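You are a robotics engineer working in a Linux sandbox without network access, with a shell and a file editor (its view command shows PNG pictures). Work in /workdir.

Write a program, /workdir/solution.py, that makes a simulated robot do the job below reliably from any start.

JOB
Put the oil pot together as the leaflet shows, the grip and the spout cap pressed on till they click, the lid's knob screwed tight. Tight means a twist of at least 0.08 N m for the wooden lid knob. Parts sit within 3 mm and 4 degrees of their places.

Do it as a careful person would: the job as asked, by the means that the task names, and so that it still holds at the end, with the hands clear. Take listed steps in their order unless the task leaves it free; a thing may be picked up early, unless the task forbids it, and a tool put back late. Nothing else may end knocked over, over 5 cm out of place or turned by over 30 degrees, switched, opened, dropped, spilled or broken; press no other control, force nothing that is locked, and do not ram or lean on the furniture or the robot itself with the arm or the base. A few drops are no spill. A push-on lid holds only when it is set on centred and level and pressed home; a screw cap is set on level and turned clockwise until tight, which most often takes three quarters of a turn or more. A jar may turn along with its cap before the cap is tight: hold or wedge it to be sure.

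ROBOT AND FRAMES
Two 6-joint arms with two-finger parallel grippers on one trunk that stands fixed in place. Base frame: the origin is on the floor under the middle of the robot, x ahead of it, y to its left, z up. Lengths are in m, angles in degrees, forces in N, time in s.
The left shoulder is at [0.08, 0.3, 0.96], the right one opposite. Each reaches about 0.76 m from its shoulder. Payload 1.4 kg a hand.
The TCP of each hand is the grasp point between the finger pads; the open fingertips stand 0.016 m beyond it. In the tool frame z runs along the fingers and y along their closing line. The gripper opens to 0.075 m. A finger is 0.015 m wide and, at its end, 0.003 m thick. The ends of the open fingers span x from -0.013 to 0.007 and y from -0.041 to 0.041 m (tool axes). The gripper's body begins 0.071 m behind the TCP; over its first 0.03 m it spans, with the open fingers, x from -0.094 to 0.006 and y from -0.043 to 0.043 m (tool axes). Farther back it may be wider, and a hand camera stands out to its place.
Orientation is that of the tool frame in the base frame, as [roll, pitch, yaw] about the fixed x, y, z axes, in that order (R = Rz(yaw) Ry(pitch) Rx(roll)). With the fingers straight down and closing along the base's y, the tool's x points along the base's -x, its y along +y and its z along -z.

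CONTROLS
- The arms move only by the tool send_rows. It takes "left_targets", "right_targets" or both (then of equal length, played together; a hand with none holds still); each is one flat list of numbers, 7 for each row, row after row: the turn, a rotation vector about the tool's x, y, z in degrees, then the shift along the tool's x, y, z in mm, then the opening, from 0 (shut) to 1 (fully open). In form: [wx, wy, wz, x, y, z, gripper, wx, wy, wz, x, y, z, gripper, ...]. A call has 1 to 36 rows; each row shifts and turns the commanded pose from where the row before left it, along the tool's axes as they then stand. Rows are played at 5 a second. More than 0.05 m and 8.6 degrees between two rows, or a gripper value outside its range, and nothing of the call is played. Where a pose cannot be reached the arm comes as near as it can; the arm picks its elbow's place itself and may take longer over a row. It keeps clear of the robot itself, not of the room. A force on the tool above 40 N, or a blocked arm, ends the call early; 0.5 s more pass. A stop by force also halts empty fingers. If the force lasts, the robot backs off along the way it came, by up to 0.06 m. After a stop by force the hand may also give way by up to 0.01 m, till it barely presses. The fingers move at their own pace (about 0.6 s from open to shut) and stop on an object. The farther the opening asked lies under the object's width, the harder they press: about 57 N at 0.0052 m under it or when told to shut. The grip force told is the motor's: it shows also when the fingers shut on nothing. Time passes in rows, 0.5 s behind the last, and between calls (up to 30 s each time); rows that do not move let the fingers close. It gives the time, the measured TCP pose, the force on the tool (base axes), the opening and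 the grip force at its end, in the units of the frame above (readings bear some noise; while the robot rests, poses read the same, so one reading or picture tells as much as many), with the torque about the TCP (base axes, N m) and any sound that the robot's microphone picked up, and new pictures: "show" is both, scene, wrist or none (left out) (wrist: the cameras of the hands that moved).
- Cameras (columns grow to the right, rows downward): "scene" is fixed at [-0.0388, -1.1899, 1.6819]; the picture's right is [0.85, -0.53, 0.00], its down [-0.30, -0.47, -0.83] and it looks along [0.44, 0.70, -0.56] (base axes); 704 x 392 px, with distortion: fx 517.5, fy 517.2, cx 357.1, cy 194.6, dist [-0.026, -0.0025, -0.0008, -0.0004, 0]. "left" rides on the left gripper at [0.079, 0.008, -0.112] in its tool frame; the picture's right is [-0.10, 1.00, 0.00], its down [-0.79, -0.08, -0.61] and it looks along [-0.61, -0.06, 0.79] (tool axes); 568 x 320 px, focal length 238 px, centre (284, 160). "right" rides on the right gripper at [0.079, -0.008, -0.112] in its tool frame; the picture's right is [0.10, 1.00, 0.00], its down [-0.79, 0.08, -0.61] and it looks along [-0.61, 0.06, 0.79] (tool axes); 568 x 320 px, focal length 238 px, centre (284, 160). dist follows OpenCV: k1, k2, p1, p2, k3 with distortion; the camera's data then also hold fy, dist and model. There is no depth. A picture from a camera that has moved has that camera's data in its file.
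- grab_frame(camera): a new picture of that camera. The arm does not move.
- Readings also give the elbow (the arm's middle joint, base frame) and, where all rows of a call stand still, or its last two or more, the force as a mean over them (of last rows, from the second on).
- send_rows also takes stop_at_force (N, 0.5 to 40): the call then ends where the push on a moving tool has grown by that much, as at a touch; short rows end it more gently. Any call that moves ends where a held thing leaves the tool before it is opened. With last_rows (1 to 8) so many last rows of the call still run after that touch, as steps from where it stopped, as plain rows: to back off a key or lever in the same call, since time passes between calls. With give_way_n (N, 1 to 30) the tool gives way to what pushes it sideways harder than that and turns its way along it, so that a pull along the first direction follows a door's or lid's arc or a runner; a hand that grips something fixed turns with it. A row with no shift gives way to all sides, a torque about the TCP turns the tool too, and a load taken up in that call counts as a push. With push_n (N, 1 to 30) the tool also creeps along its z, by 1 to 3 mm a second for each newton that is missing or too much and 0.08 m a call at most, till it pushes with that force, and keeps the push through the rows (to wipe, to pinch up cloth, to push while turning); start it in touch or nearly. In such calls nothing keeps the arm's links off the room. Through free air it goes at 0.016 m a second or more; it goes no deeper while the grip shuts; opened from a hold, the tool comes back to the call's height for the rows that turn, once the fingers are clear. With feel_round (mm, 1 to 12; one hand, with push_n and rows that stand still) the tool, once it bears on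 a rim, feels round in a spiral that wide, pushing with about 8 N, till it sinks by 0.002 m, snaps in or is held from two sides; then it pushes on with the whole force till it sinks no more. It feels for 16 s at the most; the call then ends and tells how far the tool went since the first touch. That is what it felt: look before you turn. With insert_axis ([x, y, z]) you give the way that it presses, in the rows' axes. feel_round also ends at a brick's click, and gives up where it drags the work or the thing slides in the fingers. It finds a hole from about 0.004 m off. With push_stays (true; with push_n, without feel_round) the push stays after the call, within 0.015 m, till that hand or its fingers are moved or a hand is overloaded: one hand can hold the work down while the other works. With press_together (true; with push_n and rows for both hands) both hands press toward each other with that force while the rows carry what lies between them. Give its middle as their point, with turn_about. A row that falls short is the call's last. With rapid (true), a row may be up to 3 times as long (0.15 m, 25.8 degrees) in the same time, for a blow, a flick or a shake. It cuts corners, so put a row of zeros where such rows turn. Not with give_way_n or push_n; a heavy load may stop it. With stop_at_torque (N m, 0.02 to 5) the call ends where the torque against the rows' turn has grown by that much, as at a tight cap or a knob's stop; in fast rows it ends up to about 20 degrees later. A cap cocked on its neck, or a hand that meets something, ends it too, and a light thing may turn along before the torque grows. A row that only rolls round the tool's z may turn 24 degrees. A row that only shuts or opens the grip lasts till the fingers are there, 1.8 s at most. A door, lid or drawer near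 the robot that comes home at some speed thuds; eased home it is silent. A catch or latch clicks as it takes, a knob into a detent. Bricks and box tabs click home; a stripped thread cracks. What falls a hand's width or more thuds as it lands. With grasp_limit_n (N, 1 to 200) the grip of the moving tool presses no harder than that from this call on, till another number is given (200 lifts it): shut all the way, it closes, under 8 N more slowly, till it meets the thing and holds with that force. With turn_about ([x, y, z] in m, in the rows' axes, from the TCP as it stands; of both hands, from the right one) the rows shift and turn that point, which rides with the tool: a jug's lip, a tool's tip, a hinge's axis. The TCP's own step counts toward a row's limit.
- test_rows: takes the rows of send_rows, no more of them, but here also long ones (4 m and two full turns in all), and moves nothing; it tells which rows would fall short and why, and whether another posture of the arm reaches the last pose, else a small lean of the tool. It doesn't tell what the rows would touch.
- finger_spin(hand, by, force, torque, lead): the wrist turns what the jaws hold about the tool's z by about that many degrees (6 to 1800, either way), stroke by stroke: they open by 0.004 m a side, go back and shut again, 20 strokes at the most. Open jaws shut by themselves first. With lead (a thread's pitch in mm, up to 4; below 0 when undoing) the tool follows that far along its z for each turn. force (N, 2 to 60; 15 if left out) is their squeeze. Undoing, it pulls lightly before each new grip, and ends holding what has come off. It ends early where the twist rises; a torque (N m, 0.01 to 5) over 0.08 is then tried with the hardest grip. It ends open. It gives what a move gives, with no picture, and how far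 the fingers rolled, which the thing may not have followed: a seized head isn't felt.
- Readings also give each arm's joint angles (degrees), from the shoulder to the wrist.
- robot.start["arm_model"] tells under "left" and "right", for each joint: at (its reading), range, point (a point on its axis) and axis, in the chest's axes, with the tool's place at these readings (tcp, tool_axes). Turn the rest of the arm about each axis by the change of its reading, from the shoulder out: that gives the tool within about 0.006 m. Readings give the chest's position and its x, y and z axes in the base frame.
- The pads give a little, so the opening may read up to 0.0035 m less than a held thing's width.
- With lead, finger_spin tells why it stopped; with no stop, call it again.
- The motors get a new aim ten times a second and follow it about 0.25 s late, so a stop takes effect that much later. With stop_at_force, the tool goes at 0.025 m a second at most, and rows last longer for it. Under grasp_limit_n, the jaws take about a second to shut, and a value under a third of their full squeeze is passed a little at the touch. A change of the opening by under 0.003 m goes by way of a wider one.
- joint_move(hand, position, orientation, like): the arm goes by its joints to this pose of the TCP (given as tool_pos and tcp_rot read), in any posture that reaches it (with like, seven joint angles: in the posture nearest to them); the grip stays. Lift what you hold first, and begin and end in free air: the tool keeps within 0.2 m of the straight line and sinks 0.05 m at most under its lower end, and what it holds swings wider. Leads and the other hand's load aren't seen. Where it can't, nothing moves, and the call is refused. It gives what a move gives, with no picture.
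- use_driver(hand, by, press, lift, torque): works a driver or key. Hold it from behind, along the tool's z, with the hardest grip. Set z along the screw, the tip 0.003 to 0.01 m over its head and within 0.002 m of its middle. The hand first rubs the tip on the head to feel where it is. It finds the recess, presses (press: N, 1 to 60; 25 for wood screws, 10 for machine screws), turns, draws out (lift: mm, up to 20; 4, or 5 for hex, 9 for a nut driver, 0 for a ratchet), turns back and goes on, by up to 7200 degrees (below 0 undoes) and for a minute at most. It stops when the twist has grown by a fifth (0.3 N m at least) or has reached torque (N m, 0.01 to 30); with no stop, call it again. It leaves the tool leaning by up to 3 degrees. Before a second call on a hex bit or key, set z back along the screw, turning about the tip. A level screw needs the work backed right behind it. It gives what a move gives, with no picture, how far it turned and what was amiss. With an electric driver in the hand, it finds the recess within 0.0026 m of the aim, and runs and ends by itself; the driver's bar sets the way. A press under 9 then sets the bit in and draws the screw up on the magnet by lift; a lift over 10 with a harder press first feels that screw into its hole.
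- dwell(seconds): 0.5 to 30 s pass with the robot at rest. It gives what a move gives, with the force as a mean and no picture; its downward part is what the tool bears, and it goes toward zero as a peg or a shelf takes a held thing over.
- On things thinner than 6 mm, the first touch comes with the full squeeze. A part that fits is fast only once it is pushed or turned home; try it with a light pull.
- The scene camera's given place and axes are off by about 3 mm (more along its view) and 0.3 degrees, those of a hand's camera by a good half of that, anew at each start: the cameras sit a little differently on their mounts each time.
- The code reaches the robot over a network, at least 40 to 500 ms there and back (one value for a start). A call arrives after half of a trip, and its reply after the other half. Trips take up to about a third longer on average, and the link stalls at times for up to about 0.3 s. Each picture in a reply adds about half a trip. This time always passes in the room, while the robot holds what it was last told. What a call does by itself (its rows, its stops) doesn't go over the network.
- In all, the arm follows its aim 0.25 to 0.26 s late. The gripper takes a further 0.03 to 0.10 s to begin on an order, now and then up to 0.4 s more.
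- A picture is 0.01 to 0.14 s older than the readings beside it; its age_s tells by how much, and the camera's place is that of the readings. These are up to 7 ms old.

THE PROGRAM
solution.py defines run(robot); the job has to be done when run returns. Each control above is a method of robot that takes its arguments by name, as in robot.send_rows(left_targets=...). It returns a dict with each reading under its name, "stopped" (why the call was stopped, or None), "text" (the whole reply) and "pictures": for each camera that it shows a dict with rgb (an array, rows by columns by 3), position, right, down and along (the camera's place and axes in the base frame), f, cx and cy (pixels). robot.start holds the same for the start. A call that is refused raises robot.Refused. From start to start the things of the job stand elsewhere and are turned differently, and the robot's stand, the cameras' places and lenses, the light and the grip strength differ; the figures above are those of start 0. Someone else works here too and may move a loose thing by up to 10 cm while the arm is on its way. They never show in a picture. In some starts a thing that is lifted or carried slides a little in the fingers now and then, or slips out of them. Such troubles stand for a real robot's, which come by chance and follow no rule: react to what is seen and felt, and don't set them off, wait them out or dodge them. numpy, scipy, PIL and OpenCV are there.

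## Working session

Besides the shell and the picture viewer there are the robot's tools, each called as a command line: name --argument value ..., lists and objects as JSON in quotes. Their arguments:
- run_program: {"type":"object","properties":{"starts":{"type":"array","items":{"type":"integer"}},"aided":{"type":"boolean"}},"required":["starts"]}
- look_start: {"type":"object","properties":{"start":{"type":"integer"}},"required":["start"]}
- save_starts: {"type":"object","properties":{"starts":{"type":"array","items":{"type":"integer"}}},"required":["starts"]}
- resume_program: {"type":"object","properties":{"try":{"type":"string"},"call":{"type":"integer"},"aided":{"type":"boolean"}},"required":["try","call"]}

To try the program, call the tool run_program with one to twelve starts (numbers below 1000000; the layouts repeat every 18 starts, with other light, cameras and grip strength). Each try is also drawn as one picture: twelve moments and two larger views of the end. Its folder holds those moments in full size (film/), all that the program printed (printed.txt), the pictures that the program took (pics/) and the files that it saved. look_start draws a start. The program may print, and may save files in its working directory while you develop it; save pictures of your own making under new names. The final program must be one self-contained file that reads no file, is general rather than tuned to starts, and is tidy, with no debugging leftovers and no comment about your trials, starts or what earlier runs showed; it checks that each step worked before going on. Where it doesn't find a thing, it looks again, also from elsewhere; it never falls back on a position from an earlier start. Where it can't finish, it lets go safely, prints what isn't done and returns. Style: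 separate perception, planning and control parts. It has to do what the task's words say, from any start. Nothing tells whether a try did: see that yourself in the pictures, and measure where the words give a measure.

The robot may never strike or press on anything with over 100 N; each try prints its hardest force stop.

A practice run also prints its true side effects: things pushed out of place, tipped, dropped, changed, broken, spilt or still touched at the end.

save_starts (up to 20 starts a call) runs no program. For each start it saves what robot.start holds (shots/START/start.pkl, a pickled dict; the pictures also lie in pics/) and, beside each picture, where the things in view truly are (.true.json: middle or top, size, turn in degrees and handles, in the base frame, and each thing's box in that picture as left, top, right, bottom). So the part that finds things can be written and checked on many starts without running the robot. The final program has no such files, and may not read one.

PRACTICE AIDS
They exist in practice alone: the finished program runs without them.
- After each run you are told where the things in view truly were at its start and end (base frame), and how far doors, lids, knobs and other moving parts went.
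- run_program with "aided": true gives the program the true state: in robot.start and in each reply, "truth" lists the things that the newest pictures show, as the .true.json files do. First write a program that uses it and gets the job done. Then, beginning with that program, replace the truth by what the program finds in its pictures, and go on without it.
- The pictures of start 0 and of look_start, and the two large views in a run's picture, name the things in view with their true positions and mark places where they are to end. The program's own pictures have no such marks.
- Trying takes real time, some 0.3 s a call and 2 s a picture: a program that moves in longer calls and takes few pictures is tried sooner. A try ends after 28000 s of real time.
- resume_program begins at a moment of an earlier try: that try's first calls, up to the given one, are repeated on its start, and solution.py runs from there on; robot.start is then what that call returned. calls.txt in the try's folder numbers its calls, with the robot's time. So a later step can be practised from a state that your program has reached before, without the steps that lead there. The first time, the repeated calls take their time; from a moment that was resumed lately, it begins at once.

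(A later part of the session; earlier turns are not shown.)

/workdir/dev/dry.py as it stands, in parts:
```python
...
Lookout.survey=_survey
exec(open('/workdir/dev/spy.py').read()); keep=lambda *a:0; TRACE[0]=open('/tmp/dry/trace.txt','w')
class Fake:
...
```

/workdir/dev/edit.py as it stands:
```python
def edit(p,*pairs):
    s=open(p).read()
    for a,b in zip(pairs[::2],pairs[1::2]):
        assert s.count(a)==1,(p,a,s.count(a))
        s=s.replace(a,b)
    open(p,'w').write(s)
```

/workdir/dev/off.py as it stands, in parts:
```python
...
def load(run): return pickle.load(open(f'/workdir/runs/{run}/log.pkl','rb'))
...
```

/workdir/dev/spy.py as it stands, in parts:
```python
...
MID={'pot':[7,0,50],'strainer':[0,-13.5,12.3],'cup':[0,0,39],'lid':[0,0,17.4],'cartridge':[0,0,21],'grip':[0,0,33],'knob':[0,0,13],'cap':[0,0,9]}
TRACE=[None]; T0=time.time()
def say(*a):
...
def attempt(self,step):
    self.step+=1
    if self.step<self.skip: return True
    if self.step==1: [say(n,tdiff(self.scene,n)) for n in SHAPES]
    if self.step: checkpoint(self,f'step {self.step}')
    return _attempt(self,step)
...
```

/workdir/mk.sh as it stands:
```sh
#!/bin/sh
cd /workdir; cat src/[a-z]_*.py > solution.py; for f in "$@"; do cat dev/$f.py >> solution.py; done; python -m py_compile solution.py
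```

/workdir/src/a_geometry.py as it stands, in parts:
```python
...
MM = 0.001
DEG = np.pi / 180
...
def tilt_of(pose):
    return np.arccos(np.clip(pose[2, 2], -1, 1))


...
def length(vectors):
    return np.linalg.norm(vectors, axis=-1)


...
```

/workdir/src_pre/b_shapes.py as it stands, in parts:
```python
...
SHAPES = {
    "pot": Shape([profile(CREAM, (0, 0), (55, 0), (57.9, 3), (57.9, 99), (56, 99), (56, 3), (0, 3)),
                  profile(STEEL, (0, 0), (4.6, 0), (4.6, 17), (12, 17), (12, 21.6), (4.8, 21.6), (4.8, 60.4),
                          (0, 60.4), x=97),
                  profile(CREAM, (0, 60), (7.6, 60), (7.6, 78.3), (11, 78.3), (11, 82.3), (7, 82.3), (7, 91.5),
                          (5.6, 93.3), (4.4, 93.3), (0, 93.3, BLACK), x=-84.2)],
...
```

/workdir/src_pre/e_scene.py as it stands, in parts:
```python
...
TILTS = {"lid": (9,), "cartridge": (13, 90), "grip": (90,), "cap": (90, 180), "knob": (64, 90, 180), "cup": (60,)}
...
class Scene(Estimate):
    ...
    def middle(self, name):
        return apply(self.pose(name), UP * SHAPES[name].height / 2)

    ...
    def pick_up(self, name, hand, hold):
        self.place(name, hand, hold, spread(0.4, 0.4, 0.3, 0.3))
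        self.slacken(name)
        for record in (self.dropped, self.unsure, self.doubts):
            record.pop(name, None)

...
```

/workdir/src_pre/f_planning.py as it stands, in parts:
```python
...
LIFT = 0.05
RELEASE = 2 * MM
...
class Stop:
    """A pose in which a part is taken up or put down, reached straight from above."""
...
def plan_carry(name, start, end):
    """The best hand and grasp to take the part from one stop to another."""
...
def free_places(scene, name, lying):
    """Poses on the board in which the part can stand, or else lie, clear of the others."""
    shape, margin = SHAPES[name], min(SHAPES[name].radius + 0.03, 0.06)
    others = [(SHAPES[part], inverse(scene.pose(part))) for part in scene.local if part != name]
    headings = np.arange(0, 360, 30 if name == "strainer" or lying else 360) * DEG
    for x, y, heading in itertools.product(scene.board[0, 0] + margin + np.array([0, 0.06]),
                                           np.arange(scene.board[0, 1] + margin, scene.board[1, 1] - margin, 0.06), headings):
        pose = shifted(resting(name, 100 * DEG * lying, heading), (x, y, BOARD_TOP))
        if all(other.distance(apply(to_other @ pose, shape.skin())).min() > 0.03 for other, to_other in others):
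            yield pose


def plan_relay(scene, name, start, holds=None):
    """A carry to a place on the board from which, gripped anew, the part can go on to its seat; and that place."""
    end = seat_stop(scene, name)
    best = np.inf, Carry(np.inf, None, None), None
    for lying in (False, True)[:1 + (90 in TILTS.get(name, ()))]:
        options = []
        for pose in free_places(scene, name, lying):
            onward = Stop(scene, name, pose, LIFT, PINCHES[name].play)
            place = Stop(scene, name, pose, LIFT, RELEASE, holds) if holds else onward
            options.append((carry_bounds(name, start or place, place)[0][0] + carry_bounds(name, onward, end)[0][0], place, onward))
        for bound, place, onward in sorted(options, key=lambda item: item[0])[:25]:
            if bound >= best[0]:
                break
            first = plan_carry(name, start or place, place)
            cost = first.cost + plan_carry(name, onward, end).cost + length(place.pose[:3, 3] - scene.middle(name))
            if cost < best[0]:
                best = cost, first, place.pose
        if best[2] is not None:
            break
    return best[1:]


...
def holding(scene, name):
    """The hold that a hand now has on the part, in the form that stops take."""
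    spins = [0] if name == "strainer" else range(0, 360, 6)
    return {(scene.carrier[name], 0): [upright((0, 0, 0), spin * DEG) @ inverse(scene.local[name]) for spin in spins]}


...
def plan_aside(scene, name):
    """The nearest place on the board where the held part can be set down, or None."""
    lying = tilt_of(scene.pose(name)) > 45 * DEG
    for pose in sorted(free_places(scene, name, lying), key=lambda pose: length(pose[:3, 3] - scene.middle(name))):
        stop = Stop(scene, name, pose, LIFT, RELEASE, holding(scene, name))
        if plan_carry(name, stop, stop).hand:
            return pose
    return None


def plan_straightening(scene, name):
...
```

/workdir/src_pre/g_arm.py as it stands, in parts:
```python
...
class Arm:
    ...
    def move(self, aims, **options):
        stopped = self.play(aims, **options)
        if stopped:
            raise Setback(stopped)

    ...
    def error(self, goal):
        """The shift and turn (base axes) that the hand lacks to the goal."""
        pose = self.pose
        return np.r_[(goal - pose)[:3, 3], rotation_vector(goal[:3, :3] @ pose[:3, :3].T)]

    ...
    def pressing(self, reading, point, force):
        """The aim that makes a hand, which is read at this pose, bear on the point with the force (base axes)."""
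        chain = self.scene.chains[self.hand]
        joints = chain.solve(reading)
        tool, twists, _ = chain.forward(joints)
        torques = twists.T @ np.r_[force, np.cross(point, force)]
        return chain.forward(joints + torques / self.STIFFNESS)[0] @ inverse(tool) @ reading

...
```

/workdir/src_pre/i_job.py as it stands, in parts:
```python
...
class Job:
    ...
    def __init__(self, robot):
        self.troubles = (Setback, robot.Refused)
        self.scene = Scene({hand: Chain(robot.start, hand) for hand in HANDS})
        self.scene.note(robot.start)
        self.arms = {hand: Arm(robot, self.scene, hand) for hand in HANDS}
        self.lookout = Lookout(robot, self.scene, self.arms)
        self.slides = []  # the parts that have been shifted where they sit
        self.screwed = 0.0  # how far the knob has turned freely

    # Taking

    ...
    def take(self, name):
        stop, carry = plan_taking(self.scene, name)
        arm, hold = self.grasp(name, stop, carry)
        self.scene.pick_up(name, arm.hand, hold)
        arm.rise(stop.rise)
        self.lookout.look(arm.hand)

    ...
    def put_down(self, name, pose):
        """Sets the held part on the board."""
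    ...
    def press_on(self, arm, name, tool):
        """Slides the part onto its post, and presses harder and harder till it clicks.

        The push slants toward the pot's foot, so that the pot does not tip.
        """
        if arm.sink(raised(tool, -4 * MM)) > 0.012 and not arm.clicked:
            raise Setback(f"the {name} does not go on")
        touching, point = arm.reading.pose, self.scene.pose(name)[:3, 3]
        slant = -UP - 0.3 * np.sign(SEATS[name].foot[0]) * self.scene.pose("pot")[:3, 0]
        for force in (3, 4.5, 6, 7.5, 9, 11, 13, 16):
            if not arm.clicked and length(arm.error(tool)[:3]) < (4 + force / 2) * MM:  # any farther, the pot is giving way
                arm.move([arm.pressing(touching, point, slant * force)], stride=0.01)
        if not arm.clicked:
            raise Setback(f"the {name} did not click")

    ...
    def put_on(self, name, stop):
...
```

```bash
cd /workdir && python - <<'E'
import sys; sys.path.insert(0,'dev')
from edit import edit
edit('src/i_job.py',"""        The push slants toward the pot's foot, so that the pot does not tip.
""","""        The push slants toward the pot's foot and against any drift, so that the pot neither tips nor swivels.
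""",
"""        for force in (3, 4.5, 6, 7.5, 9, 11, 13, 16):
            if not arm.clicked and length(arm.error(tool)[:3]) < (4 + force / 2) * MM:  # any farther, the pot is giving way
                arm.move([arm.pressing(touching, point, slant * force)], stride=0.01)
        if not arm.clicked:
""","""        self.needs_regrip = True  # if it does not click, the push may have cocked it between the pads
        for force in (3, 4.5, 6, 7.5, 9, 10.5, 12, 13.5, 15):
            back = arm.error(tool)[:3]
            if arm.clicked or back[2] > 7 * MM or length(back[:2]) > 0.011:  # any farther, the pot is giving way
                break
            arm.move([arm.pressing(touching, point, slant * force + back * [400, 400, 0])], stride=0.01)
        if not arm.clicked:
""",
"""        self.screwed = 0.0  # how far the knob has turned freely
""","""        self.screwed = 0.0  # how far the knob has turned freely
        self.needs_regrip = False
""",
"""        self.scene.pick_up(name, arm.hand, hold)
""","""        self.scene.pick_up(name, arm.hand, hold)
        self.needs_regrip = False
""",
"""        if plan_carry(name, stop, stop).hand:
            self.put_on(name, stop)
        else:
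            self.put_down(name, plan_relay(scene, name, None, holds)[1])
""","""        if plan_carry(name, stop, stop).hand and not self.needs_regrip:
            self.put_on(name, stop)
        else:
            self.needs_regrip = False
            self.put_down(name, plan_relay(scene, name, None, holds)[1])
""")
edit('src/f_planning.py',"""    for x, y, heading in itertools.product(scene.board[0, 0] + margin + np.array([0, 0.06]),
                                           np.arange(scene.board[0, 1] + margin, scene.board[1, 1] - margin, 0.06), headings):
""","""    for x, y, heading in itertools.product(*(np.arange(low + margin, high - margin, 0.06) for low, high in scene.board.T), headings):
""")
edit('dev/spy.py',"""    if self.step<self.skip: return True
""","""    if self.step<self.skip or self.step>LASTSTEP: return True
""","""TRACE=[None];""","""LASTSTEP=99; TRACE=[None];""")
E
echo "LASTSTEP=2" > dev/upto2.py; cat dev/dry.py | head -60; cat dev/t4.py | head -50
```

```text
# dry run with a perfect kinematic robot and no pictures
exec(open('/workdir/dev/t4.py').read().split("if __name__")[0])
os.makedirs('/tmp/dry',exist_ok=True); os.chdir('/tmp/dry')
class V:
    def __init__(s,c): s.camera=c
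View=V
def _add(self,camera,picture): self.views.append(V(camera)); return self.views[-1]
def _study(self,view):
    for n in self.local: self.doubts[n]=0
    return {n:True for n in self.local if self.is_tracked(n)}
Scene.add_view=_add; Scene.study=_study
Scene.find_turn=lambda self,n,v:is_plain(10,1,1,1); Scene.find_lie=lambda self,n,v:True; Scene.recent_views=lambda self,n:[]
def _survey(self):
    for h,a in self.arms.items(): a.follow([rest_pose(self.scene.chains[h])])
    return True
Lookout.survey=_survey
exec(open('/workdir/dev/spy.py').read()); keep=lambda *a:0; TRACE[0]=open('/tmp/dry/trace.txt','w')
class Fake:
    class Refused(Exception): pass
    def __init__(s,S): s.start=S; s.r={k:v for k,v in S.items() if k!='pictures'}; s.P={h:read_hand(S,h).pose for h in HANDS}; s.C={h:Chain(S,h) for h in HANDS}; s.tw=0; s.pics=0
    def grab_frame(s,camera): return dict(s.r,pictures={camera:0})
    def send_rows(s,**k):
        r=s.r=dict(s.r,text='',stopped=None,pictures={h:0 for h in HANDS}); s.pics+='show' in k
        for h in HANDS:
            if h+'_targets' not in k: continue
            for row in np.reshape(k[h+'_targets'],(-1,7)):
                assert length(row[:3])<8.6 and length(row[3:6])<50 and 0<=row[6]<=1,row
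                s.P[h]=s.P[h]@step_to_pose(np.r_[row[3:6]*MM,row[:3]*DEG]); r['time_s']+=.2
            r['time_s']+=.7; P=s.P[h]; sc=SPY.job.scene
            r[h+'_tool_pos']=P[:3,3].copy(); r[h+'_tcp_rot']=Rotation.from_matrix(P[:3,:3]).as_euler('xyz',degrees=True)
            r[h+'_joint angles']=np.insert(s.C[h].solve(P)/DEG,2,0); r[h+'_gripper_width']=row[6]*.075 or WIDTH[0]
        if any(f.name=='press_on' for f in traceback.extract_stack()) and not any(f.name=='sink' for f in traceback.extract_stack()): r['text']='heard: snap'
        if 'stop_at_torque' in k:
            s.tw+=1
            if s.tw>9: r['stopped']='torque'; sc.turn('strainer',-2*DEG); sc.local['lid'][0,3]+=.004
        return r
WIDTH=[0]; wrap(Arm,'pinch',None,lambda self,n:WIDTH.__setitem__(0,PINCHES[n].width))
for st in sys.argv[1:]:
    t=truejob(int(st)); S=pickle.load(open(f'/workdir/shots/{st}/start.pkl','rb')); SPY.robot=Fake(S); SPY.n=0
    job=SPY.job=Job(SPY); job.first=S; job.skip=0; job.step=-1; job.scene.board=t.scene.board
    for n in t.scene.local: job.scene.place(n,None,t.scene.local[n],U)
    job.run(); print(st,'calls',SPY.n,'pics',SPY.robot.pics,'time',SPY.t)
exec(open('/workdir/dev/off.py').read())
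import json
class R:
    Refused=KeyboardInterrupt
    def __init__(s,S): s.start=S
def truejob(st):
    S=pickle.load(open(f'/workdir/shots/{st}/start.pkl','rb'))
    tr=[]
    for f in glob.glob(f'/workdir/shots/{st}/pics/*.true.json'): tr+=json.load(open(f))['things']
    if st==1:
        for r in load('007_start1'): tr+=r.get('truth') or []
    TP=truths([{'truth':tr}]); b=[x for x in tr if 'green prep' in x['name']]
    job=Job(R(S)); E=job.scene
    if not b or 'pot' not in TP: return None
    E.board=np.array(b[0]['centre'][:2])+np.array([[-.11,-.4],[.11,.4]])
    E.is_missing=lambda n:False
    for n,T in TP.items(): E.place(n,None,T,spread(1,1,1,1))
    return job
if __name__=='__main__':
  for st in [int(a) for a in sys.argv[1:]] or range(18):
    job=truejob(st); t=time.time()
    if job is None: print(st,'no truth'); continue
    E=job.scene; p=E.pose('pot')
    msg=f"{st:2d} pot {p[0,3]:.2f} {p[1,3]:5.2f} {yaw_of(p)/DEG:4.0f} r {min(length((p[:3,3]-E.chains[h].base)[:2]) for h in HANDS):.2f}"
    drawn=False
    for n in list(SEATS)+['screw']:
        if n=='screw': break
        if n in E.local:
            stop,c=plan_taking(E,n); direct=plan_carry(n,stop,seat_stop(E,n)).hand
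            msg+=f" {n[:4]}:"+('-------' if c.hand is None else f"{c.hand[0]}{180-tilt_of(c.pick)/DEG:2.0f}/{c.cost:3.1f}")+('' if direct else "via")
        else: msg+=f" {n[:4]}:   ?   "
        E.place(n,SEATS[n].carrier,frame(SEATS[n].foot),spread(1,1,1,1))
    h,s0,sw=plan_strokes(E); stop=Stop(E,'strainer',E.pose('strainer'),0.03,0.008); c=plan_carry('strainer',stop,stop)
    stop=Stop(E,'knob',E.pose('knob'),0.03,0.008); c2=plan_carry('knob',stop,stop)
    msg+=f" screw {h} {180-tilt_of(s0)/DEG:.0f} {sw/DEG:.0f} tab {c.hand} {c.cost:.1f} lid {c2.hand}"
    print(msg,round(time.time()-t,1),flush=True)
```

```bash
cd /workdir && python - <<'E'
import sys; sys.path.insert(0,'dev')
from edit import edit
edit('src/f_planning.py',"""    lying = tilt_of(scene.pose(name)) > 45 * DEG
    for pose in sorted(free_places(scene, name, lying), key=lambda pose: length(pose[:3, 3] - scene.middle(name))):
        stop = Stop(scene, name, pose, LIFT, RELEASE, holding(scene, name))
        if plan_carry(name, stop, stop).hand:
            return pose
    return None
""","""    for lying in (False, True):
        for pose in sorted(free_places(scene, name, lying), key=lambda pose: length(pose[:3, 3] - scene.middle(name))):
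            stop = Stop(scene, name, pose, LIFT, RELEASE, holding(scene, name))
            if plan_carry(name, stop, stop).hand:
                return pose
    return None
""","""    shape, margin = SHAPES[name], min(SHAPES[name].radius + 0.03, 0.06)
""","""    if lying and 90 not in TILTS.get(name, ()):
        return
    shape, margin = SHAPES[name], min(SHAPES[name].radius + 0.03, 0.06)
""","""    for lying in (False, True)[:1 + (90 in TILTS.get(name, ()))]:
""","""    for lying in (False, True):
""")
E
export OMP_NUM_THREADS=1; (python dev/dry.py 6 28 2>&1 | tail -30 > /tmp/d1) & python dev/t4.py 2 3 4 6 28 29 31 14 16 17 2>&1 | tail; wait; cat /tmp/d1
```

```text
 2 pot 0.43  0.00  -19 r 0.47 grip:l30/5.7 cap:l15/0.9 cup:l20/0.8 cart:r20/0.2 stra:r20/0.3 lid:l20/0.2 knob:r25/0.3 screw left 25 120 tab right 0.9 lid right 6.0
 3 pot 0.51 -0.01   71 r 0.54 grip:l30/0.5 cap:r15/1.1 cup:l35/1.3 cart:r30/1.0 stra:r45/5.8 lid:l35/0.8 knob:l35/0.6 screw right 40 96 tab None inf lid right 3.8
 4 pot 0.47 -0.13  178 r 0.44 grip:r20/0.3 cap:r25/1.1 cup:r30/1.1 cart:r20/0.2 stra:r10/0.8via lid:l40/1.5 knob:r25/0.2 screw right 15 120 tab left 2.2 lid right 4.8
 6 pot 0.54 -0.04  178 r 0.55 grip:l25/0.4 cap:r45/3.2 cup:l40/1.7 cart:r35/1.0 stra:r15/0.3via lid:l40/1.2 knob:r35/0.5 screw right 40 96 tab left 4.7 lid right 4.1
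28 pot 0.58 -0.07  100 r 0.57 grip:r45/2.0 cap:r30/1.4 cup:l50/2.8 cart:r35/1.7 stra:r45/6.2 lid:l50/2.8 knob:r40/0.8 screw right 50 96 tab None inf lid right 3.0
29 pot 0.55  0.00  -90 r 0.57 grip:r30/0.5 cap:l30/1.3 cup:l40/1.7 cart:r40/1.8 stra:r30/0.6 lid:l40/1.2 knob:r40/0.8 screw left 50 96 tab left 0.9 lid left 3.2
31 pot 0.55 -0.05  -90 r 0.55 grip:r25/0.4 cap:l30/1.5 cup:l45/2.1 cart:r35/1.0 stra:r20/0.4 lid:l45/1.6 knob:r35/0.6 screw right 45 108 tab right 0.8 lid right 2.9
14 pot 0.50  0.01  -90 r 0.53 grip:r40/1.2 cap:r40/2.2 cup:l30/1.0 cart:l30/0.8 stra:r20/1.1 lid:l30/0.5 knob:r35/0.6 screw left 40 108 tab left 0.9 lid left 3.5
16 pot 0.54  0.04  -85 r 0.55 grip:l50/3.0 cap:l20/1.0 cup:l35/1.3 cart:r40/2.2 stra:r30/0.7 lid:l35/0.8 knob:l45/1.2 screw left 40 96 tab left 0.9 lid left 3.5
17 pot 0.43 -0.10   -3 r 0.42 grip:r25/0.4 cap:l25/1.2 cup:l30/1.2 cart:r25/0.3 stra:r15/2.1 lid:l30/0.7 knob:r20/0.2 screw right 10 120 tab right 1.4 lid right 4.6
Done: find the parts.
Done: put the grip on.
Done: put the cap on.
Done: put the cup on.
Done: put the cartridge on.
Done: put the strainer on.
Done: put the lid on.
Done: put the knob on.
Done: screw the knob tight.
Done: set the strainer and the lid straight.
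The oil pot is put together.
6 calls 401 pics 100 time 728.7000000000235
Done: find the parts.
Done: put the grip on.
Done: put the cap on.
Done: put the cup on.
Done: put the cartridge on.
Done: put the strainer on.
Done: put the lid on.
Done: put the knob on.
Done: screw the knob tight.
Done: set the strainer and the lid straight.
The oil pot is put together.
28 calls 377 pics 94 time 683.1000000000151
```

```bash
cd /workdir && ./mk.sh spy upto2
```

```text
(no output)
```

run_program --starts '[132,150,24,42,122,148]' --aided true

```text
start 132: the program ran to its end; ended at 185 s after 103 calls; force stops 0; side effects: none; picture: runs/023_start132/film.png
truly, at the start (base frame, m): oil pot middle [0.531, -0.035, 0.838], turned 178.0 degrees; filter cup middle [0.56, 0.145, 0.827], turned -90.0 degrees; charcoal cartridge middle [0.427, -0.312, 0.809], turned -96.0 degrees; mesh strainer middle [0.552, -0.383, 0.8], turned -92.0 degrees; oil pot lid middle [0.508, 0.314, 0.805], turned -122.0 degrees; wooden lid knob middle [0.43, -0.409, 0.801], turned 34.0 degrees; wooden grip middle [0.451, 0.177, 0.821], turned -3.0 degrees; spout cap middle [0.428, -0.222, 0.797], turned 26.0 degrees; green prep board middle [0.52, -0.05, 0.784], turned -90.0 degrees; chilli middle [0.695, -0.35, 0.813], turned -96.0 degrees; chilli middle [0.735, -0.35, 0.812], turned -82.0 degrees; wooden board middle [0.8, -0.345, 0.791], turned 0.0 degrees; oil pot leaflet middle [0.765, -0.055, 0.9], turned -90.0 degrees; dry goods cupboard door middle [0.419, -0.296, 0.448], turned to 0.0 degrees (shut 0.0, open 108.0)
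truly, at the end (base frame, m): oil pot middle [0.532, -0.038, 0.838], turned -178.0 degrees; filter cup middle [0.56, 0.145, 0.827], turned -90.0 degrees; charcoal cartridge middle [0.427, -0.312, 0.809], turned -96.0 degrees; mesh strainer middle [0.552, -0.383, 0.8], turned -92.0 degrees; oil pot lid middle [0.508, 0.314, 0.805], turned -122.0 degrees; wooden lid knob middle [0.43, -0.409, 0.801], turned 34.0 degrees; wooden grip middle [0.442, -0.041, 0.843], turned -14.0 degrees; spout cap middle [0.623, -0.035, 0.879], turned 41.0 degrees; oil pot leaflet middle [0.765, -0.055, 0.9], turned -90.0 degrees; green prep board middle [0.52, -0.05, 0.784], turned -90.0 degrees; white bowl with a dark rim middle [0.73, 0.2, 0.81], turned -90.0 degrees; top drawer middle [0.621, 0.132, 0.672], slid to 0.0 (shut 0.0, open 0.475); garlic bulb middle [0.8, -0.3, 0.828], turned -90.0 degrees; chilli middle [0.695, -0.35, 0.813], turned -96.0 degrees; chilli middle [0.735, -0.35, 0.812], turned -82.0 degrees; wooden board middle [0.8, -0.345, 0.791], turned 0.0 degrees
truly, parts that move: dry goods cupboard door turns from 0 (shut) to 108 (open) degrees: 0 at the start, 0 to 0 on the way, 0 at the end; right knob of the stove turns from 0 (shut) to 160 (open) degrees: 0 at the start, 0 to 0 on the way, 0 at the end; top drawer slides from 0 (shut) to 475 (open) mm: 0 at the start, 0 to 0 on the way, 0 at the end; second drawer slides from 0 (shut) to 475 (open) mm: 0 at the start, 0 to 0 on the way, 0 at the end; third drawer slides from 0 (shut) to 475 (open) mm: 0 at the start, 0 to 0 on the way, 0 at the end
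Done: find the parts.
Done: put the grip on.
Done: put the cap on.
Done: put the cup on.
Done: put the cartridge on.
Done: put the strainer on.
Done: put the lid on.
Done: put the knob on.
Done: screw the knob tight.
Done: set the strainer and the lid straight.
The oil pot is put together.

start 150: the program ran to its end; ended at 189 s after 106 calls; force stops 0; side effects: none; picture: runs/023_start150/film.png
truly, at the start (base frame, m): oil pot middle [0.531, -0.035, 0.838], turned 178.0 degrees; filter cup middle [0.56, 0.145, 0.827], turned -90.0 degrees; charcoal cartridge middle [0.427, -0.312, 0.809], turned -96.0 degrees; mesh strainer middle [0.552, -0.383, 0.8], turned -92.0 degrees; oil pot lid middle [0.508, 0.314, 0.805], turned -122.0 degrees; wooden lid knob middle [0.43, -0.409, 0.801], turned 34.0 degrees; wooden grip middle [0.451, 0.177, 0.821], turned -3.0 degrees; spout cap middle [0.428, -0.222, 0.797], turned 26.0 degrees; green prep board middle [0.52, -0.05, 0.784], turned -90.0 degrees; chilli middle [0.695, -0.35, 0.813], turned -96.0 degrees; chilli middle [0.735, -0.35, 0.812], turned -82.0 degrees; top drawer middle [0.621, 0.132, 0.672], slid to 0.0 (shut 0.0, open 0.475); white bowl with a dark rim middle [0.73, 0.2, 0.81], turned -90.0 degrees; right knob of the stove middle [0.675, 0.55, 0.832], turned to 0.0 degrees (shut 0.0, open 160.0); garlic bulb middle [0.8, -0.3, 0.828], turned -90.0 degrees; wooden board middle [0.8, -0.345, 0.791], turned 0.0 degrees
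truly, at the end (base frame, m): oil pot middle [0.532, -0.039, 0.838], turned -178.0 degrees; filter cup middle [0.56, 0.145, 0.827], turned -90.0 degrees; charcoal cartridge middle [0.427, -0.312, 0.809], turned -96.0 degrees; mesh strainer middle [0.552, -0.383, 0.8], turned -92.0 degrees; oil pot lid middle [0.508, 0.314, 0.805], turned -122.0 degrees; wooden lid knob middle [0.43, -0.409, 0.801], turned 34.0 degrees; wooden grip middle [0.442, -0.042, 0.843], turned -26.0 degrees; spout cap middle [0.623, -0.035, 0.879], turned 43.0 degrees; oil pot leaflet middle [0.765, -0.055, 0.9], turned -90.0 degrees; green prep board middle [0.52, -0.05, 0.784], turned -90.0 degrees; white bowl with a dark rim middle [0.73, 0.2, 0.81], turned -90.0 degrees; top drawer middle [0.621, 0.132, 0.672], slid to 0.0 (shut 0.0, open 0.475); garlic bulb middle [0.8, -0.3, 0.828], turned -90.0 degrees; chilli middle [0.695, -0.35, 0.813], turned -96.0 degrees; chilli middle [0.735, -0.35, 0.812], turned -82.0 degrees; wooden board middle [0.8, -0.345, 0.791], turned 0.0 degrees
truly, parts that move: top drawer slides from 0 (shut) to 475 (open) mm: 0 at the start, 0 to 0 on the way, 0 at the end; right knob of the stove turns from 0 (shut) to 160 (open) degrees: 0 at the start, 0 to 0 on the way, 0 at the end; dry goods cupboard door turns from 0 (shut) to 108 (open) degrees: 0 at the start, 0 to 0 on the way, 0 at the end; second drawer slides from 0 (shut) to 475 (open) mm: 0 at the start, 0 to 0 on the way, 0 at the end; third drawer slides from 0 (shut) to 475 (open) mm: 0 at the start, 0 to 0 on the way, 0 at the end
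Done: find the parts.
Done: put the grip on.
Done: put the cap on.
Done: put the cup on.
Done: put the cartridge on.
Done: put the strainer on.
Done: put the lid on.
Done: put the knob on.
Done: screw the knob tight.
Done: set the strainer and the lid straight.
The oil pot is put together.

start 24: the program ran to its end; ended at 184 s after 98 calls; force stops 0; side effects: none; picture: runs/023_start24/film.png
truly, at the start (base frame, m): oil pot middle [0.531, -0.035, 0.838], turned 178.0 degrees; filter cup middle [0.56, 0.145, 0.827], turned -90.0 degrees; charcoal cartridge middle [0.427, -0.312, 0.809], turned -96.0 degrees; mesh strainer middle [0.552, -0.383, 0.8], turned -92.0 degrees; oil pot lid middle [0.508, 0.314, 0.805], turned -122.0 degrees; wooden lid knob middle [0.43, -0.409, 0.801], turned 34.0 degrees; wooden grip middle [0.451, 0.177, 0.821], turned -3.0 degrees; spout cap middle [0.428, -0.222, 0.797], turned 26.0 degrees; green prep board middle [0.52, -0.05, 0.784], turned -90.0 degrees; chilli middle [0.695, -0.35, 0.813], turned -96.0 degrees; chilli middle [0.735, -0.35, 0.812], turned -82.0 degrees; top drawer middle [0.621, 0.132, 0.672], slid to 0.0 (shut 0.0, open 0.475); white bowl with a dark rim middle [0.73, 0.2, 0.81], turned -90.0 degrees; right knob of the stove middle [0.675, 0.55, 0.832], turned to 0.0 degrees (shut 0.0, open 160.0); garlic bulb middle [0.8, -0.3, 0.828], turned -90.0 degrees; wooden board middle [0.8, -0.345, 0.791], turned 0.0 degrees
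truly, at the end (base frame, m): oil pot middle [0.532, -0.038, 0.838], turned -178.0 degrees; filter cup middle [0.56, 0.145, 0.827], turned -90.0 degrees; charcoal cartridge middle [0.427, -0.312, 0.809], turned -96.0 degrees; mesh strainer middle [0.552, -0.383, 0.8], turned -92.0 degrees; oil pot lid middle [0.508, 0.314, 0.805], turned -122.0 degrees; wooden lid knob middle [0.43, -0.409, 0.801], turned 34.0 degrees; wooden grip middle [0.442, -0.041, 0.843], turned -19.0 degrees; spout cap middle [0.623, -0.036, 0.879], turned 43.0 degrees; oil pot leaflet middle [0.765, -0.055, 0.9], turned -90.0 degrees; green prep board middle [0.52, -0.05, 0.784], turned -90.0 degrees; white bowl with a dark rim middle [0.73, 0.2, 0.81], turned -90.0 degrees; top drawer middle [0.621, 0.132, 0.672], slid to 0.0 (shut 0.0, open 0.475); garlic bulb middle [0.8, -0.3, 0.828], turned -90.0 degrees; chilli middle [0.695, -0.35, 0.813], turned -96.0 degrees; chilli middle [0.735, -0.35, 0.812], turned -82.0 degrees; wooden board middle [0.8, -0.345, 0.791], turned 0.0 degrees
truly, parts that move: top drawer slides from 0 (shut) to 475 (open) mm: 0 at the start, 0 to 0 on the way, 0 at the end; right knob of the stove turns from 0 (shut) to 160 (open) degrees: 0 at the start, 0 to 0 on the way, 0 at the end; dry goods cupboard door turns from 0 (shut) to 108 (open) degrees: 0 at the start, 0 to 0 on the way, 0 at the end; second drawer slides from 0 (shut) to 475 (open) mm: 0 at the start, 0 to 0 on the way, 0 at the end; third drawer slides from 0 (shut) to 475 (open) mm: 0 at the start, 0 to 0 on the way, 0 at the end
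Done: find the parts.
Done: put the grip on.
Done: put the cap on.
Done: put the cup on.
Done: put the cartridge on.
Done: put the strainer on.
Done: put the lid on.
Done: put the knob on.
Done: screw the knob tight.
Done: set the strainer and the lid straight.
The oil pot is put together.

start 42: the program ran to its end; ended at 180 s after 102 calls; force stops 0; side effects: none; picture: runs/023_start42/film.png
truly, at the start (base frame, m): oil pot middle [0.531, -0.035, 0.838], turned 178.0 degrees; filter cup middle [0.56, 0.145, 0.827], turned -90.0 degrees; charcoal cartridge middle [0.427, -0.312, 0.809], turned -96.0 degrees; mesh strainer middle [0.552, -0.383, 0.8], turned -92.0 degrees; oil pot lid middle [0.508, 0.314, 0.805], turned -122.0 degrees; wooden lid knob middle [0.43, -0.409, 0.801], turned 34.0 degrees; wooden grip middle [0.451, 0.177, 0.821], turned -3.0 degrees; spout cap middle [0.428, -0.222, 0.797], turned 26.0 degrees; green prep board middle [0.52, -0.05, 0.784], turned -90.0 degrees; chilli middle [0.695, -0.35, 0.813], turned -96.0 degrees; chilli middle [0.735, -0.35, 0.812], turned -82.0 degrees; top drawer middle [0.621, 0.132, 0.672], slid to 0.0 (shut 0.0, open 0.475); white bowl with a dark rim middle [0.73, 0.2, 0.81], turned -90.0 degrees; right knob of the stove middle [0.675, 0.55, 0.832], turned to 0.0 degrees (shut 0.0, open 160.0); garlic bulb middle [0.8, -0.3, 0.828], turned -90.0 degrees; wooden board middle [0.8, -0.345, 0.791], turned 0.0 degrees
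truly, at the end (base frame, m): oil pot middle [0.532, -0.038, 0.838], turned -179.0 degrees; filter cup middle [0.56, 0.145, 0.827], turned -90.0 degrees; charcoal cartridge middle [0.427, -0.312, 0.809], turned -96.0 degrees; mesh strainer middle [0.552, -0.383, 0.8], turned -92.0 degrees; oil pot lid middle [0.508, 0.314, 0.805], turned -122.0 degrees; wooden lid knob middle [0.43, -0.409, 0.801], turned 34.0 degrees; wooden grip middle [0.442, -0.039, 0.843], turned -21.0 degrees; spout cap middle [0.623, -0.036, 0.879], turned 43.0 degrees; oil pot leaflet middle [0.765, -0.055, 0.9], turned -90.0 degrees; green prep board middle [0.52, -0.05, 0.784], turned -90.0 degrees; white bowl with a dark rim middle [0.73, 0.2, 0.81], turned -90.0 degrees; top drawer middle [0.621, 0.132, 0.672], slid to 0.0 (shut 0.0, open 0.475); garlic bulb middle [0.8, -0.3, 0.828], turned -90.0 degrees; chilli middle [0.695, -0.35, 0.813], turned -96.0 degrees; chilli middle [0.735, -0.35, 0.812], turned -82.0 degrees; wooden board middle [0.8, -0.345, 0.791], turned 0.0 degrees
truly, parts that move: top drawer slides from 0 (shut) to 475 (open) mm: 0 at the start, 0 to 0 on the way, 0 at the end; right knob of the stove turns from 0 (shut) to 160 (open) degrees: 0 at the start, 0 to 0 on the way, 0 at the end; dry goods cupboard door turns from 0 (shut) to 108 (open) degrees: 0 at the start, 0 to 0 on the way, 0 at the end; second drawer slides from 0 (shut) to 475 (open) mm: 0 at the start, 0 to 0 on the way, 0 at the end; third drawer slides from 0 (shut) to 475 (open) mm: 0 at the start, 0 to 0 on the way, 0 at the end
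Done: find the parts.
Done: put the grip on.
Done: put the cap on.
Done: put the cup on.
Done: put the cartridge on.
Done: put the strainer on.
Done: put the lid on.
Done: put the knob on.
Done: screw the knob tight.
Done: set the strainer and the lid straight.
The oil pot is put together.

start 122: the program ran to its end; ended at 214 s after 104 calls; force stops 0; side effects: none; picture: runs/023_start122/film.png
truly, at the start (base frame, m): oil pot middle [0.503, 0.005, 0.838], turned -90.0 degrees; filter cup middle [0.512, 0.207, 0.827], turned -90.0 degrees; charcoal cartridge middle [0.395, -0.04, 0.809], turned 4.0 degrees; mesh strainer middle [0.498, -0.189, 0.8], turned 5.0 degrees; oil pot lid middle [0.471, 0.386, 0.805], turned 158.0 degrees; wooden lid knob middle [0.379, -0.19, 0.801], turned -168.0 degrees; wooden grip middle [0.422, 0.175, 0.821], turned -172.0 degrees; spout cap middle [0.398, -0.259, 0.797], turned 171.0 degrees; chilli middle [0.645, -0.3, 0.813], turned -96.0 degrees; chilli middle [0.685, -0.3, 0.812], turned -82.0 degrees; green prep board middle [0.473, 0.012, 0.784], turned -90.0 degrees; garlic bulb middle [0.75, -0.25, 0.828], turned -90.0 degrees; wooden board middle [0.75, -0.295, 0.791], turned 0.0 degrees; oil pot leaflet middle [0.715, -0.005, 0.9], turned -90.0 degrees; white bowl with a dark rim middle [0.68, 0.25, 0.81], turned -90.0 degrees; dry goods cupboard door middle [0.369, -0.246, 0.448], turned to 0.0 degrees (shut 0.0, open 108.0)
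truly, at the end (base frame, m): oil pot middle [0.498, 0.007, 0.838], turned -96.0 degrees; filter cup middle [0.512, 0.207, 0.827], turned -90.0 degrees; charcoal cartridge middle [0.395, -0.04, 0.809], turned 4.0 degrees; mesh strainer middle [0.498, -0.189, 0.8], turned 5.0 degrees; oil pot lid middle [0.471, 0.386, 0.805], turned 158.0 degrees; wooden lid knob middle [0.379, -0.19, 0.801], turned -168.0 degrees; wooden grip middle [0.489, -0.082, 0.843], turned 158.0 degrees; spout cap middle [0.507, 0.098, 0.879], turned -176.0 degrees; green prep board middle [0.473, 0.012, 0.784], turned -90.0 degrees; oil pot leaflet middle [0.715, -0.005, 0.9], turned -90.0 degrees; white bowl with a dark rim middle [0.68, 0.25, 0.81], turned -90.0 degrees; second drawer middle [0.571, 0.182, 0.553], slid to 0.0 (shut 0.0, open 0.475); garlic bulb middle [0.75, -0.25, 0.828], turned -90.0 degrees; chilli middle [0.645, -0.3, 0.813], turned -96.0 degrees
truly, parts that move: dry goods cupboard door turns from 0 (shut) to 108 (open) degrees: 0 at the start, 0 to 0 on the way, 0 at the end; right knob of the stove turns from 0 (shut) to 160 (open) degrees: 0 at the start, 0 to 0 on the way, 0 at the end; top drawer slides from 0 (shut) to 475 (open) mm: 0 at the start, 0 to 0 on the way, 0 at the end; second drawer slides from 0 (shut) to 475 (open) mm: 0 at the start, 0 to 0 on the way, 0 at the end
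Done: find the parts.
Done: put the grip on.
Done: put the cap on.
Done: put the cup on.
Done: put the cartridge on.
Done: put the strainer on.
Done: put the lid on.
Done: put the knob on.
Done: screw the knob tight.
Done: set the strainer and the lid straight.
The oil pot is put together.

start 148: the program ran to its end; ended at 195 s after 105 calls; force stops 0; side effects: none; picture: runs/023_start148/film.png
truly, at the start (base frame, m): oil pot middle [0.462, -0.133, 0.838], turned 178.0 degrees; filter cup middle [0.504, 0.034, 0.827], turned -70.0 degrees; charcoal cartridge middle [0.505, -0.393, 0.809], turned -114.0 degrees; mesh strainer middle [0.497, -0.269, 0.8], turned -90.0 degrees; oil pot lid middle [0.453, 0.342, 0.805], turned -108.0 degrees; wooden lid knob middle [0.47, -0.458, 0.801], turned 145.0 degrees; wooden grip middle [0.368, 0.081, 0.821], turned 137.0 degrees; spout cap middle [0.396, 0.009, 0.797], turned -163.0 degrees; green prep board middle [0.47, -0.064, 0.784], turned -90.0 degrees; white bowl with a dark rim middle [0.68, 0.2, 0.81], turned -90.0 degrees
truly, at the end (base frame, m): oil pot middle [0.463, -0.134, 0.838], turned 180.0 degrees; filter cup middle [0.504, 0.034, 0.827], turned -70.0 degrees; charcoal cartridge middle [0.505, -0.393, 0.809], turned -114.0 degrees; mesh strainer middle [0.497, -0.269, 0.8], turned -90.0 degrees; wooden lid knob middle [0.47, -0.458, 0.801], turned 145.0 degrees; wooden grip middle [0.373, -0.134, 0.843], turned 119.0 degrees; spout cap middle [0.554, -0.135, 0.879], turned 178.0 degrees; green prep board middle [0.47, -0.064, 0.784], turned -90.0 degrees; oil pot leaflet middle [0.715, -0.055, 0.9], turned -90.0 degrees; chilli middle [0.645, -0.35, 0.813],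 turned -96.0 degrees; garlic bulb middle [0.75, -0.3, 0.828], turned -90.0 degrees; chilli middle [0.685, -0.35, 0.812], turned -82.0 degrees; wooden board middle [0.75, -0.345, 0.791], turned 0.0 degrees; top drawer middle [0.571, 0.131, 0.672], slid to 0.0 (shut 0.0, open 0.475); white bowl with a dark rim middle [0.68, 0.2, 0.81], turned -90.0 degrees; ginger root middle [0.84, -0.345, 0.816], turned -70.0 degrees
truly, parts that move: right knob of the stove turns from 0 (shut) to 160 (open) degrees: 0 at the start, 0 to 0 on the way, 0 at the end; top drawer slides from 0 (shut) to 475 (open) mm: 0 at the start, 0 to 0 on the way, 0 at the end; second drawer slides from 0 (shut) to 475 (open) mm: 0 at the start, 0 to 0 on the way, 0 at the end; dry goods cupboard door turns from 0 (shut) to 108 (open) degrees: 0 at the start, 0 to 0 on the way, 0 at the end; third drawer slides from 0 (shut) to 475 (open) mm: 0 at the start, 0 to 0 on the way, 0 at the end
Setback: the right hand is at the end of its reach.
Setback: the right hand is at the end of its reach.
Done: find the parts.
Done: put the grip on.
Done: put the cap on.
Done: put the cup on.
Done: put the cartridge on.
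Done: put the strainer on.
Done: put the lid on.
Done: put the knob on.
Done: screw the knob tight.
Done: set the strainer and the lid straight.
The oil pot is put together.
```

```bash
cd /workdir && for r in runs/023*; do echo == $r; grep -E "lined cap|  press . *" $r/trace.txt | cut -c1-300; done; head -30 runs/023_start148/trace.txt | cut -c1-260
```

```text
== runs/023_start122
[85 190s 315r] lined cap err[-0.7  1.8 -0.6] tilt 0.2/1 pot err[-0.5  2.  -0.2] tilt 0.1/0 yaw -0.2 ['right', 'left']
[98 205s 351r]   press 2.9,0.2,4.0 L21 F4 | 2.7,0.6,3.8 L31 F7 | 3.0,0.1,2.9 L39 F6 | 3.1,0.1,2.3 L48 F9 | 3.4,0.1,1.5 L56 F12
== runs/023_start132
[84 164s 284r] lined cap err[1.5 0.5 0.8] tilt 0.0/0 pot err[1.3 0.4 0.1] tilt 0.1/0 yaw 0.7 ['right', 'left']
[96 175s 308r]   press 0.2,1.5,3.5 L23 F1 | 0.4,1.1,3.0 L33 F6 | 0.1,2.3,3.1 L44 F7 | 1.7,2.7,1.0 L53 F6 | 2.0,3.3,0.3 L65 F10
== runs/023_start148
[84 175s 299r] lined cap err[2.  3.  0.5] tilt 0.7/0 pot err[ 2.3  3.1 -0.1] tilt 0.1/0 yaw 0.3 ['right', 'left']
[98 187s 326r]   press 0.0,0.7,4.5 L17 F6 | 0.5,-0.4,3.8 L22 F5 | 0.4,0.3,3.8 L30 F8 | 0.5,0.1,3.5 L36 F10 | 0.7,0.7,2.9 L43 F9 | 2.0,1.6,1.8 L48 F13
== runs/023_start150
[86 169s 302r] lined cap err[0.7 9.2 0.6] tilt 0.1/0 pot err[ 0.2  8.8 -0. ] tilt 0.1/0 yaw 0.6 ['right', 'left']
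[99 180s 327r]   press 0.8,0.8,3.8 L25 F2 | 0.3,1.5,3.5 L35 F5 | 1.6,1.0,2.1 L44 F8 | 1.4,3.4,1.4 L55 F8 | 2.0,3.5,-1.1 L64 F8
== runs/023_start24
[81 164s 262r] lined cap err[1.4 5.3 0.1] tilt 0.1/0 pot err[ 0.9  4.9 -0.1] tilt 0.1/0 yaw 0.6 ['right', 'left']
[91 175s 283r]   press 1.1,1.1,4.6 L25 F4 | 0.6,1.6,4.0 L35 F6 | 1.7,2.2,3.0 L45 F8 | 1.9,3.6,0.3 L54 F9
== runs/023_start42
[85 162s 252r] lined cap err[ 3.7 -0.3 -1. ] tilt 0.0/1 pot err[ 2.4 -0.3  0.1] tilt 0.1/0 yaw 0.3 ['right', 'left']
[95 171s 272r]   press -0.5,1.4,3.9 L17 F-0 | -0.0,0.7,3.6 L27 F4 | -0.1,2.2,2.5 L37 F4 | 0.5,1.4,1.5 L47 F5 | 1.0,3.2,1.3 L58 F9 | -0.4,3.0,-0.3 L68 F8
[2 2s 4r]   TEXT {} right hand out of reach, approached as far as the arm can: row 1 (row 1: joint 4 at its end (1 is at the shoulder); short by 0.02 m and 0.0 degrees)
[2 3s 4r] SETBACK <run_path>.Setback: the right hand is at the end of its reach
[2 3s 4r]   backoff left [286.2 383.  998.5]
[2 3s 4r]   backoff right [ 273.8 -185.2 1034. ]
[2 3s 4r] CHECKPOINT rec
[4 4s 6r]   TEXT {} right hand out of reach, approached as far as the arm can: row 1 (row 1: joint 4 at its end (1 is at the shoulder); short by 0.019 m and 0.0 degrees)
[4 5s 6r] SETBACK <run_path>.Setback: the right hand is at the end of its reach
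[4 5s 6r]   backoff left [284.2 383.  998.5]
[4 5s 6r]   backoff right [ 273.8 -185.2 1034. ]
[4 5s 6r] CHECKPOINT rec
[8 12s 18r]   travel left [349.2 405.2 989.2] q [-20.  10.  91.  71.  90.  -0.] err [ 3.1 -0.4  0.  -0.1 -0.3  0.3]
[10 17s 25r]   travel left [363.1 246.6 989.2] q [10. 11. 90. 72. 90. -0.] err [ 0.2 -2.3 -0.7  0.  -0.  -0.3]
[12 21s 34r]   travel left [318.8  83.  989.2] q [40. 17. 83. 72. 89. -0.] err [-0.1 -1.2 -0.3  0.3  0.3 -0.2]
[14 28s 45r]   travel left [285.8 382.1 999.2] q [-20.  -4. 104.  73.  90.   0.] err [-0.2  0.7 -0.3 -0.1  0.   0.1]
[15 31s 51r]   travel right [ 372.6 -413.7  989.2] q [-20.  16.  84.  73.  91.  -0.] err [ 5.6  0.7  0.9  0.1 -0.8  0. ]
[17 36s 58r]   travel right [ 387.6 -242.3  989.2] q [10. 16. 84. 73. 90.  0.] err [ 1.6  0.4 -0.9 -0.1  0.   0.2]
[19 41s 67r]   travel right [337.8 -67.  989.2] q [39. 23. 74. 75. 89. -1.] err [-1.4  2.1 -1.5 -0.1  0.1  0. ]
[21 48s 78r]   travel right [ 285.7 -382.1  999.2] q [-20.  -4. 104.  72.  91.   0.] err [-1.1  0.2  2.7  0.1 -0.2  0.1]
[21 48s 78r] look 0 scene 
[21 48s 79r]   search 0 pot False [(0.67, [467.0, -123.0], 0)] 
[21 48s 79r]   search 0 cup False [(0.47, [508.0, 52.0], 0), (0.45, [505.0, 48.0], 0)] 
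[21 48s 84r]   search 0 cartridge True [(0.87, [501.0, -389.0], 0), (0.84, [491.0, -398.0], 13)] err[-0.5  5.2 -0. ] tilt 0.0/0
[21 48s 84r]   search 0 grip True [(0.92, [365.0, 85.0], 0), (0.92, [372.0, 97.0], 0)] err[-2.2  6.5  0. ] tilt 0.0/0
[21 48s 85r]   search 0 knob True [(0.95, [473.0, -453.0], 0)] err[ 0.9  5.  -0.5] tilt 0.6/0
[21 48s 86r]   search 0 cap True [(0.92, [395.0, 15.0], 0)] err[-1.7  6.5 -0. ] tilt 0.0/0
[21 48s 86r] look 1 left cart+.89/92/1.0/1.0/0 grip+.97/36/.9/1.0/0 knob+.98/41/1.0/1.0/0 cap+1.00/21/.9/1.0/0
[21 48s 90r]   search 1 lid True [(0.94, [454.0, 344.0], 0), (0.9, [454.0, 344.0], 9)] err[ 2.3  7.7 -0.3] tilt 7.4/10
[21 48s 90r] look 2 left lid+.96/85/1.0/1.0/2 grip+.91/61/1.0/1.0/2 cap+1.00/24/.9/.9/0 lid+.83/77/1.0/1.0/1
[21 48s 91r]   search 2 pot True [(0.84, [469.0, -131.0], 0), (0.23, [481.0, -168.0], 0)] err[13.2  1.3 -0. ] tilt 0.0/0 yaw -178.0
[21 48s 91r]   search 2 cup True [(0.95, [503.0, 35.0], 0)] err[-1.7  1.8  0. ] tilt 0.1/0
```

```bash
cd /workdir && python - <<'E'
import pickle,glob,numpy as np
np.set_printoptions(suppress=True,precision=2,linewidth=200)
for st in range(100,118):
    S=pickle.load(open(f'shots/{st}/start.pkl','rb'))
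    print(st%18,*[np.array(S[h+k]).round(2 if 'pos' in k else 0) for h in('left','right') for k in('_tool_pos','_joint angles')])
print(S['arm_model']['left']['range'])
E
```

```text
10 [0.31 0.3  1.03] [ 0.  5.  0. 87. 88. 90. -0.] [ 0.23 -0.49  1.03] [-42.   3.   0.  90.  86.  91. -42.]
11 [0.28 0.18 1.03] [24.  4.  0. 88. 88. 90. 24.] [ 0.4  -0.3   0.88] [-0. 27.  0. 93. 59. 90. -0.]
12 [0.31 0.3  1.03] [-0.  5.  0. 87. 88. 90. -0.] [ 0.24 -0.48  1.03] [-38.   4.   0.  88.  87.  91. -38.]
13 [0.31 0.3  1.03] [ 0.  5.  0. 87. 87. 90. -0.] [ 0.25 -0.48  1.03] [-37.   5.   0.  88.  87.  91. -37.]
14 [0.28 0.18 1.03] [24.  5.  0. 87. 87. 90. 24.] [ 0.4  -0.3   0.88] [-0. 27.  0. 93. 60. 90. -0.]
15 [0.4  0.3  0.88] [-0. 27.  0. 93. 60. 90. -0.] [ 0.4  -0.3   0.88] [-0. 27.  0. 93. 60. 90. -0.]
16 [0.23 0.49 1.03] [-42.   3.   0.  89.  87.  91. -42.] [ 0.4  -0.3   0.88] [ 0. 27.  0. 93. 60. 90. -0.]
17 [0.31 0.3  1.03] [ 0.  5.  0. 87. 88. 90. -0.] [ 0.3  -0.26  1.03] [ 8.  3.  0. 89. 88. 90.  8.]
0 [0.31 0.3  1.03] [ 0.  5.  0. 87. 88. 90. -0.] [ 0.26 -0.21  1.03] [20. -1.  0. 93. 88. 90. 21.]
1 [0.25 0.11 1.03] [39.  7.  0. 85. 88. 90. 39.] [ 0.4  -0.3   0.88] [-0. 27.  0. 93. 60. 90. -0.]
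2 [0.27 0.18 1.03] [24.  4.  0. 88. 89. 90. 24.] [ 0.4  -0.3   0.88] [-0. 27.  0. 93. 60. 90. -0.]
3 [0.4  0.3  0.88] [ 0. 27.  0. 93. 60. 90. -0.] [ 0.4  -0.3   0.88] [ 0. 27.  0. 93. 60. 90. -0.]
4 [0.4  0.3  0.88] [ 0. 27.  0. 93. 60. 90. -0.] [ 0.24 -0.48  1.03] [-38.   4.   0.  89.  87.  91. -37.]
5 [0.31 0.3  1.03] [ 0.  5.  0. 87. 87. 90. -0.] [ 0.25 -0.48  1.03] [-37.   4.   0.  88.  86.  91. -36.]
6 [0.4  0.3  0.88] [-0. 27.  0. 93. 60. 90. -0.] [ 0.4  -0.3   0.88] [ 0. 27.  0. 93. 60. 90. -0.]
7 [0.24 0.13 1.03] [37.  3.  0. 89. 87. 90. 37.] [ 0.4  -0.3   0.88] [ 0. 27.  0. 93. 60. 90. -0.]
8 [0.31 0.3  1.03] [ 0.  5.  0. 87. 88. 90. -0.] [ 0.24 -0.13  1.03] [37.  2.  0. 91. 88. 90. 36.]
9 [0.28 0.18 1.03] [24.  5.  0. 87. 87. 90. 24.] [ 0.4  -0.3   0.88] [-0. 27.  0. 94. 59. 90. -0.]
[[-148.0, 173.0], [-88.0, 118.0], [0.0, 0.0], [2.0, 175.0], [-88.0, 88.0], [2.0, 178.0], [-118.0, 118.0]]
```

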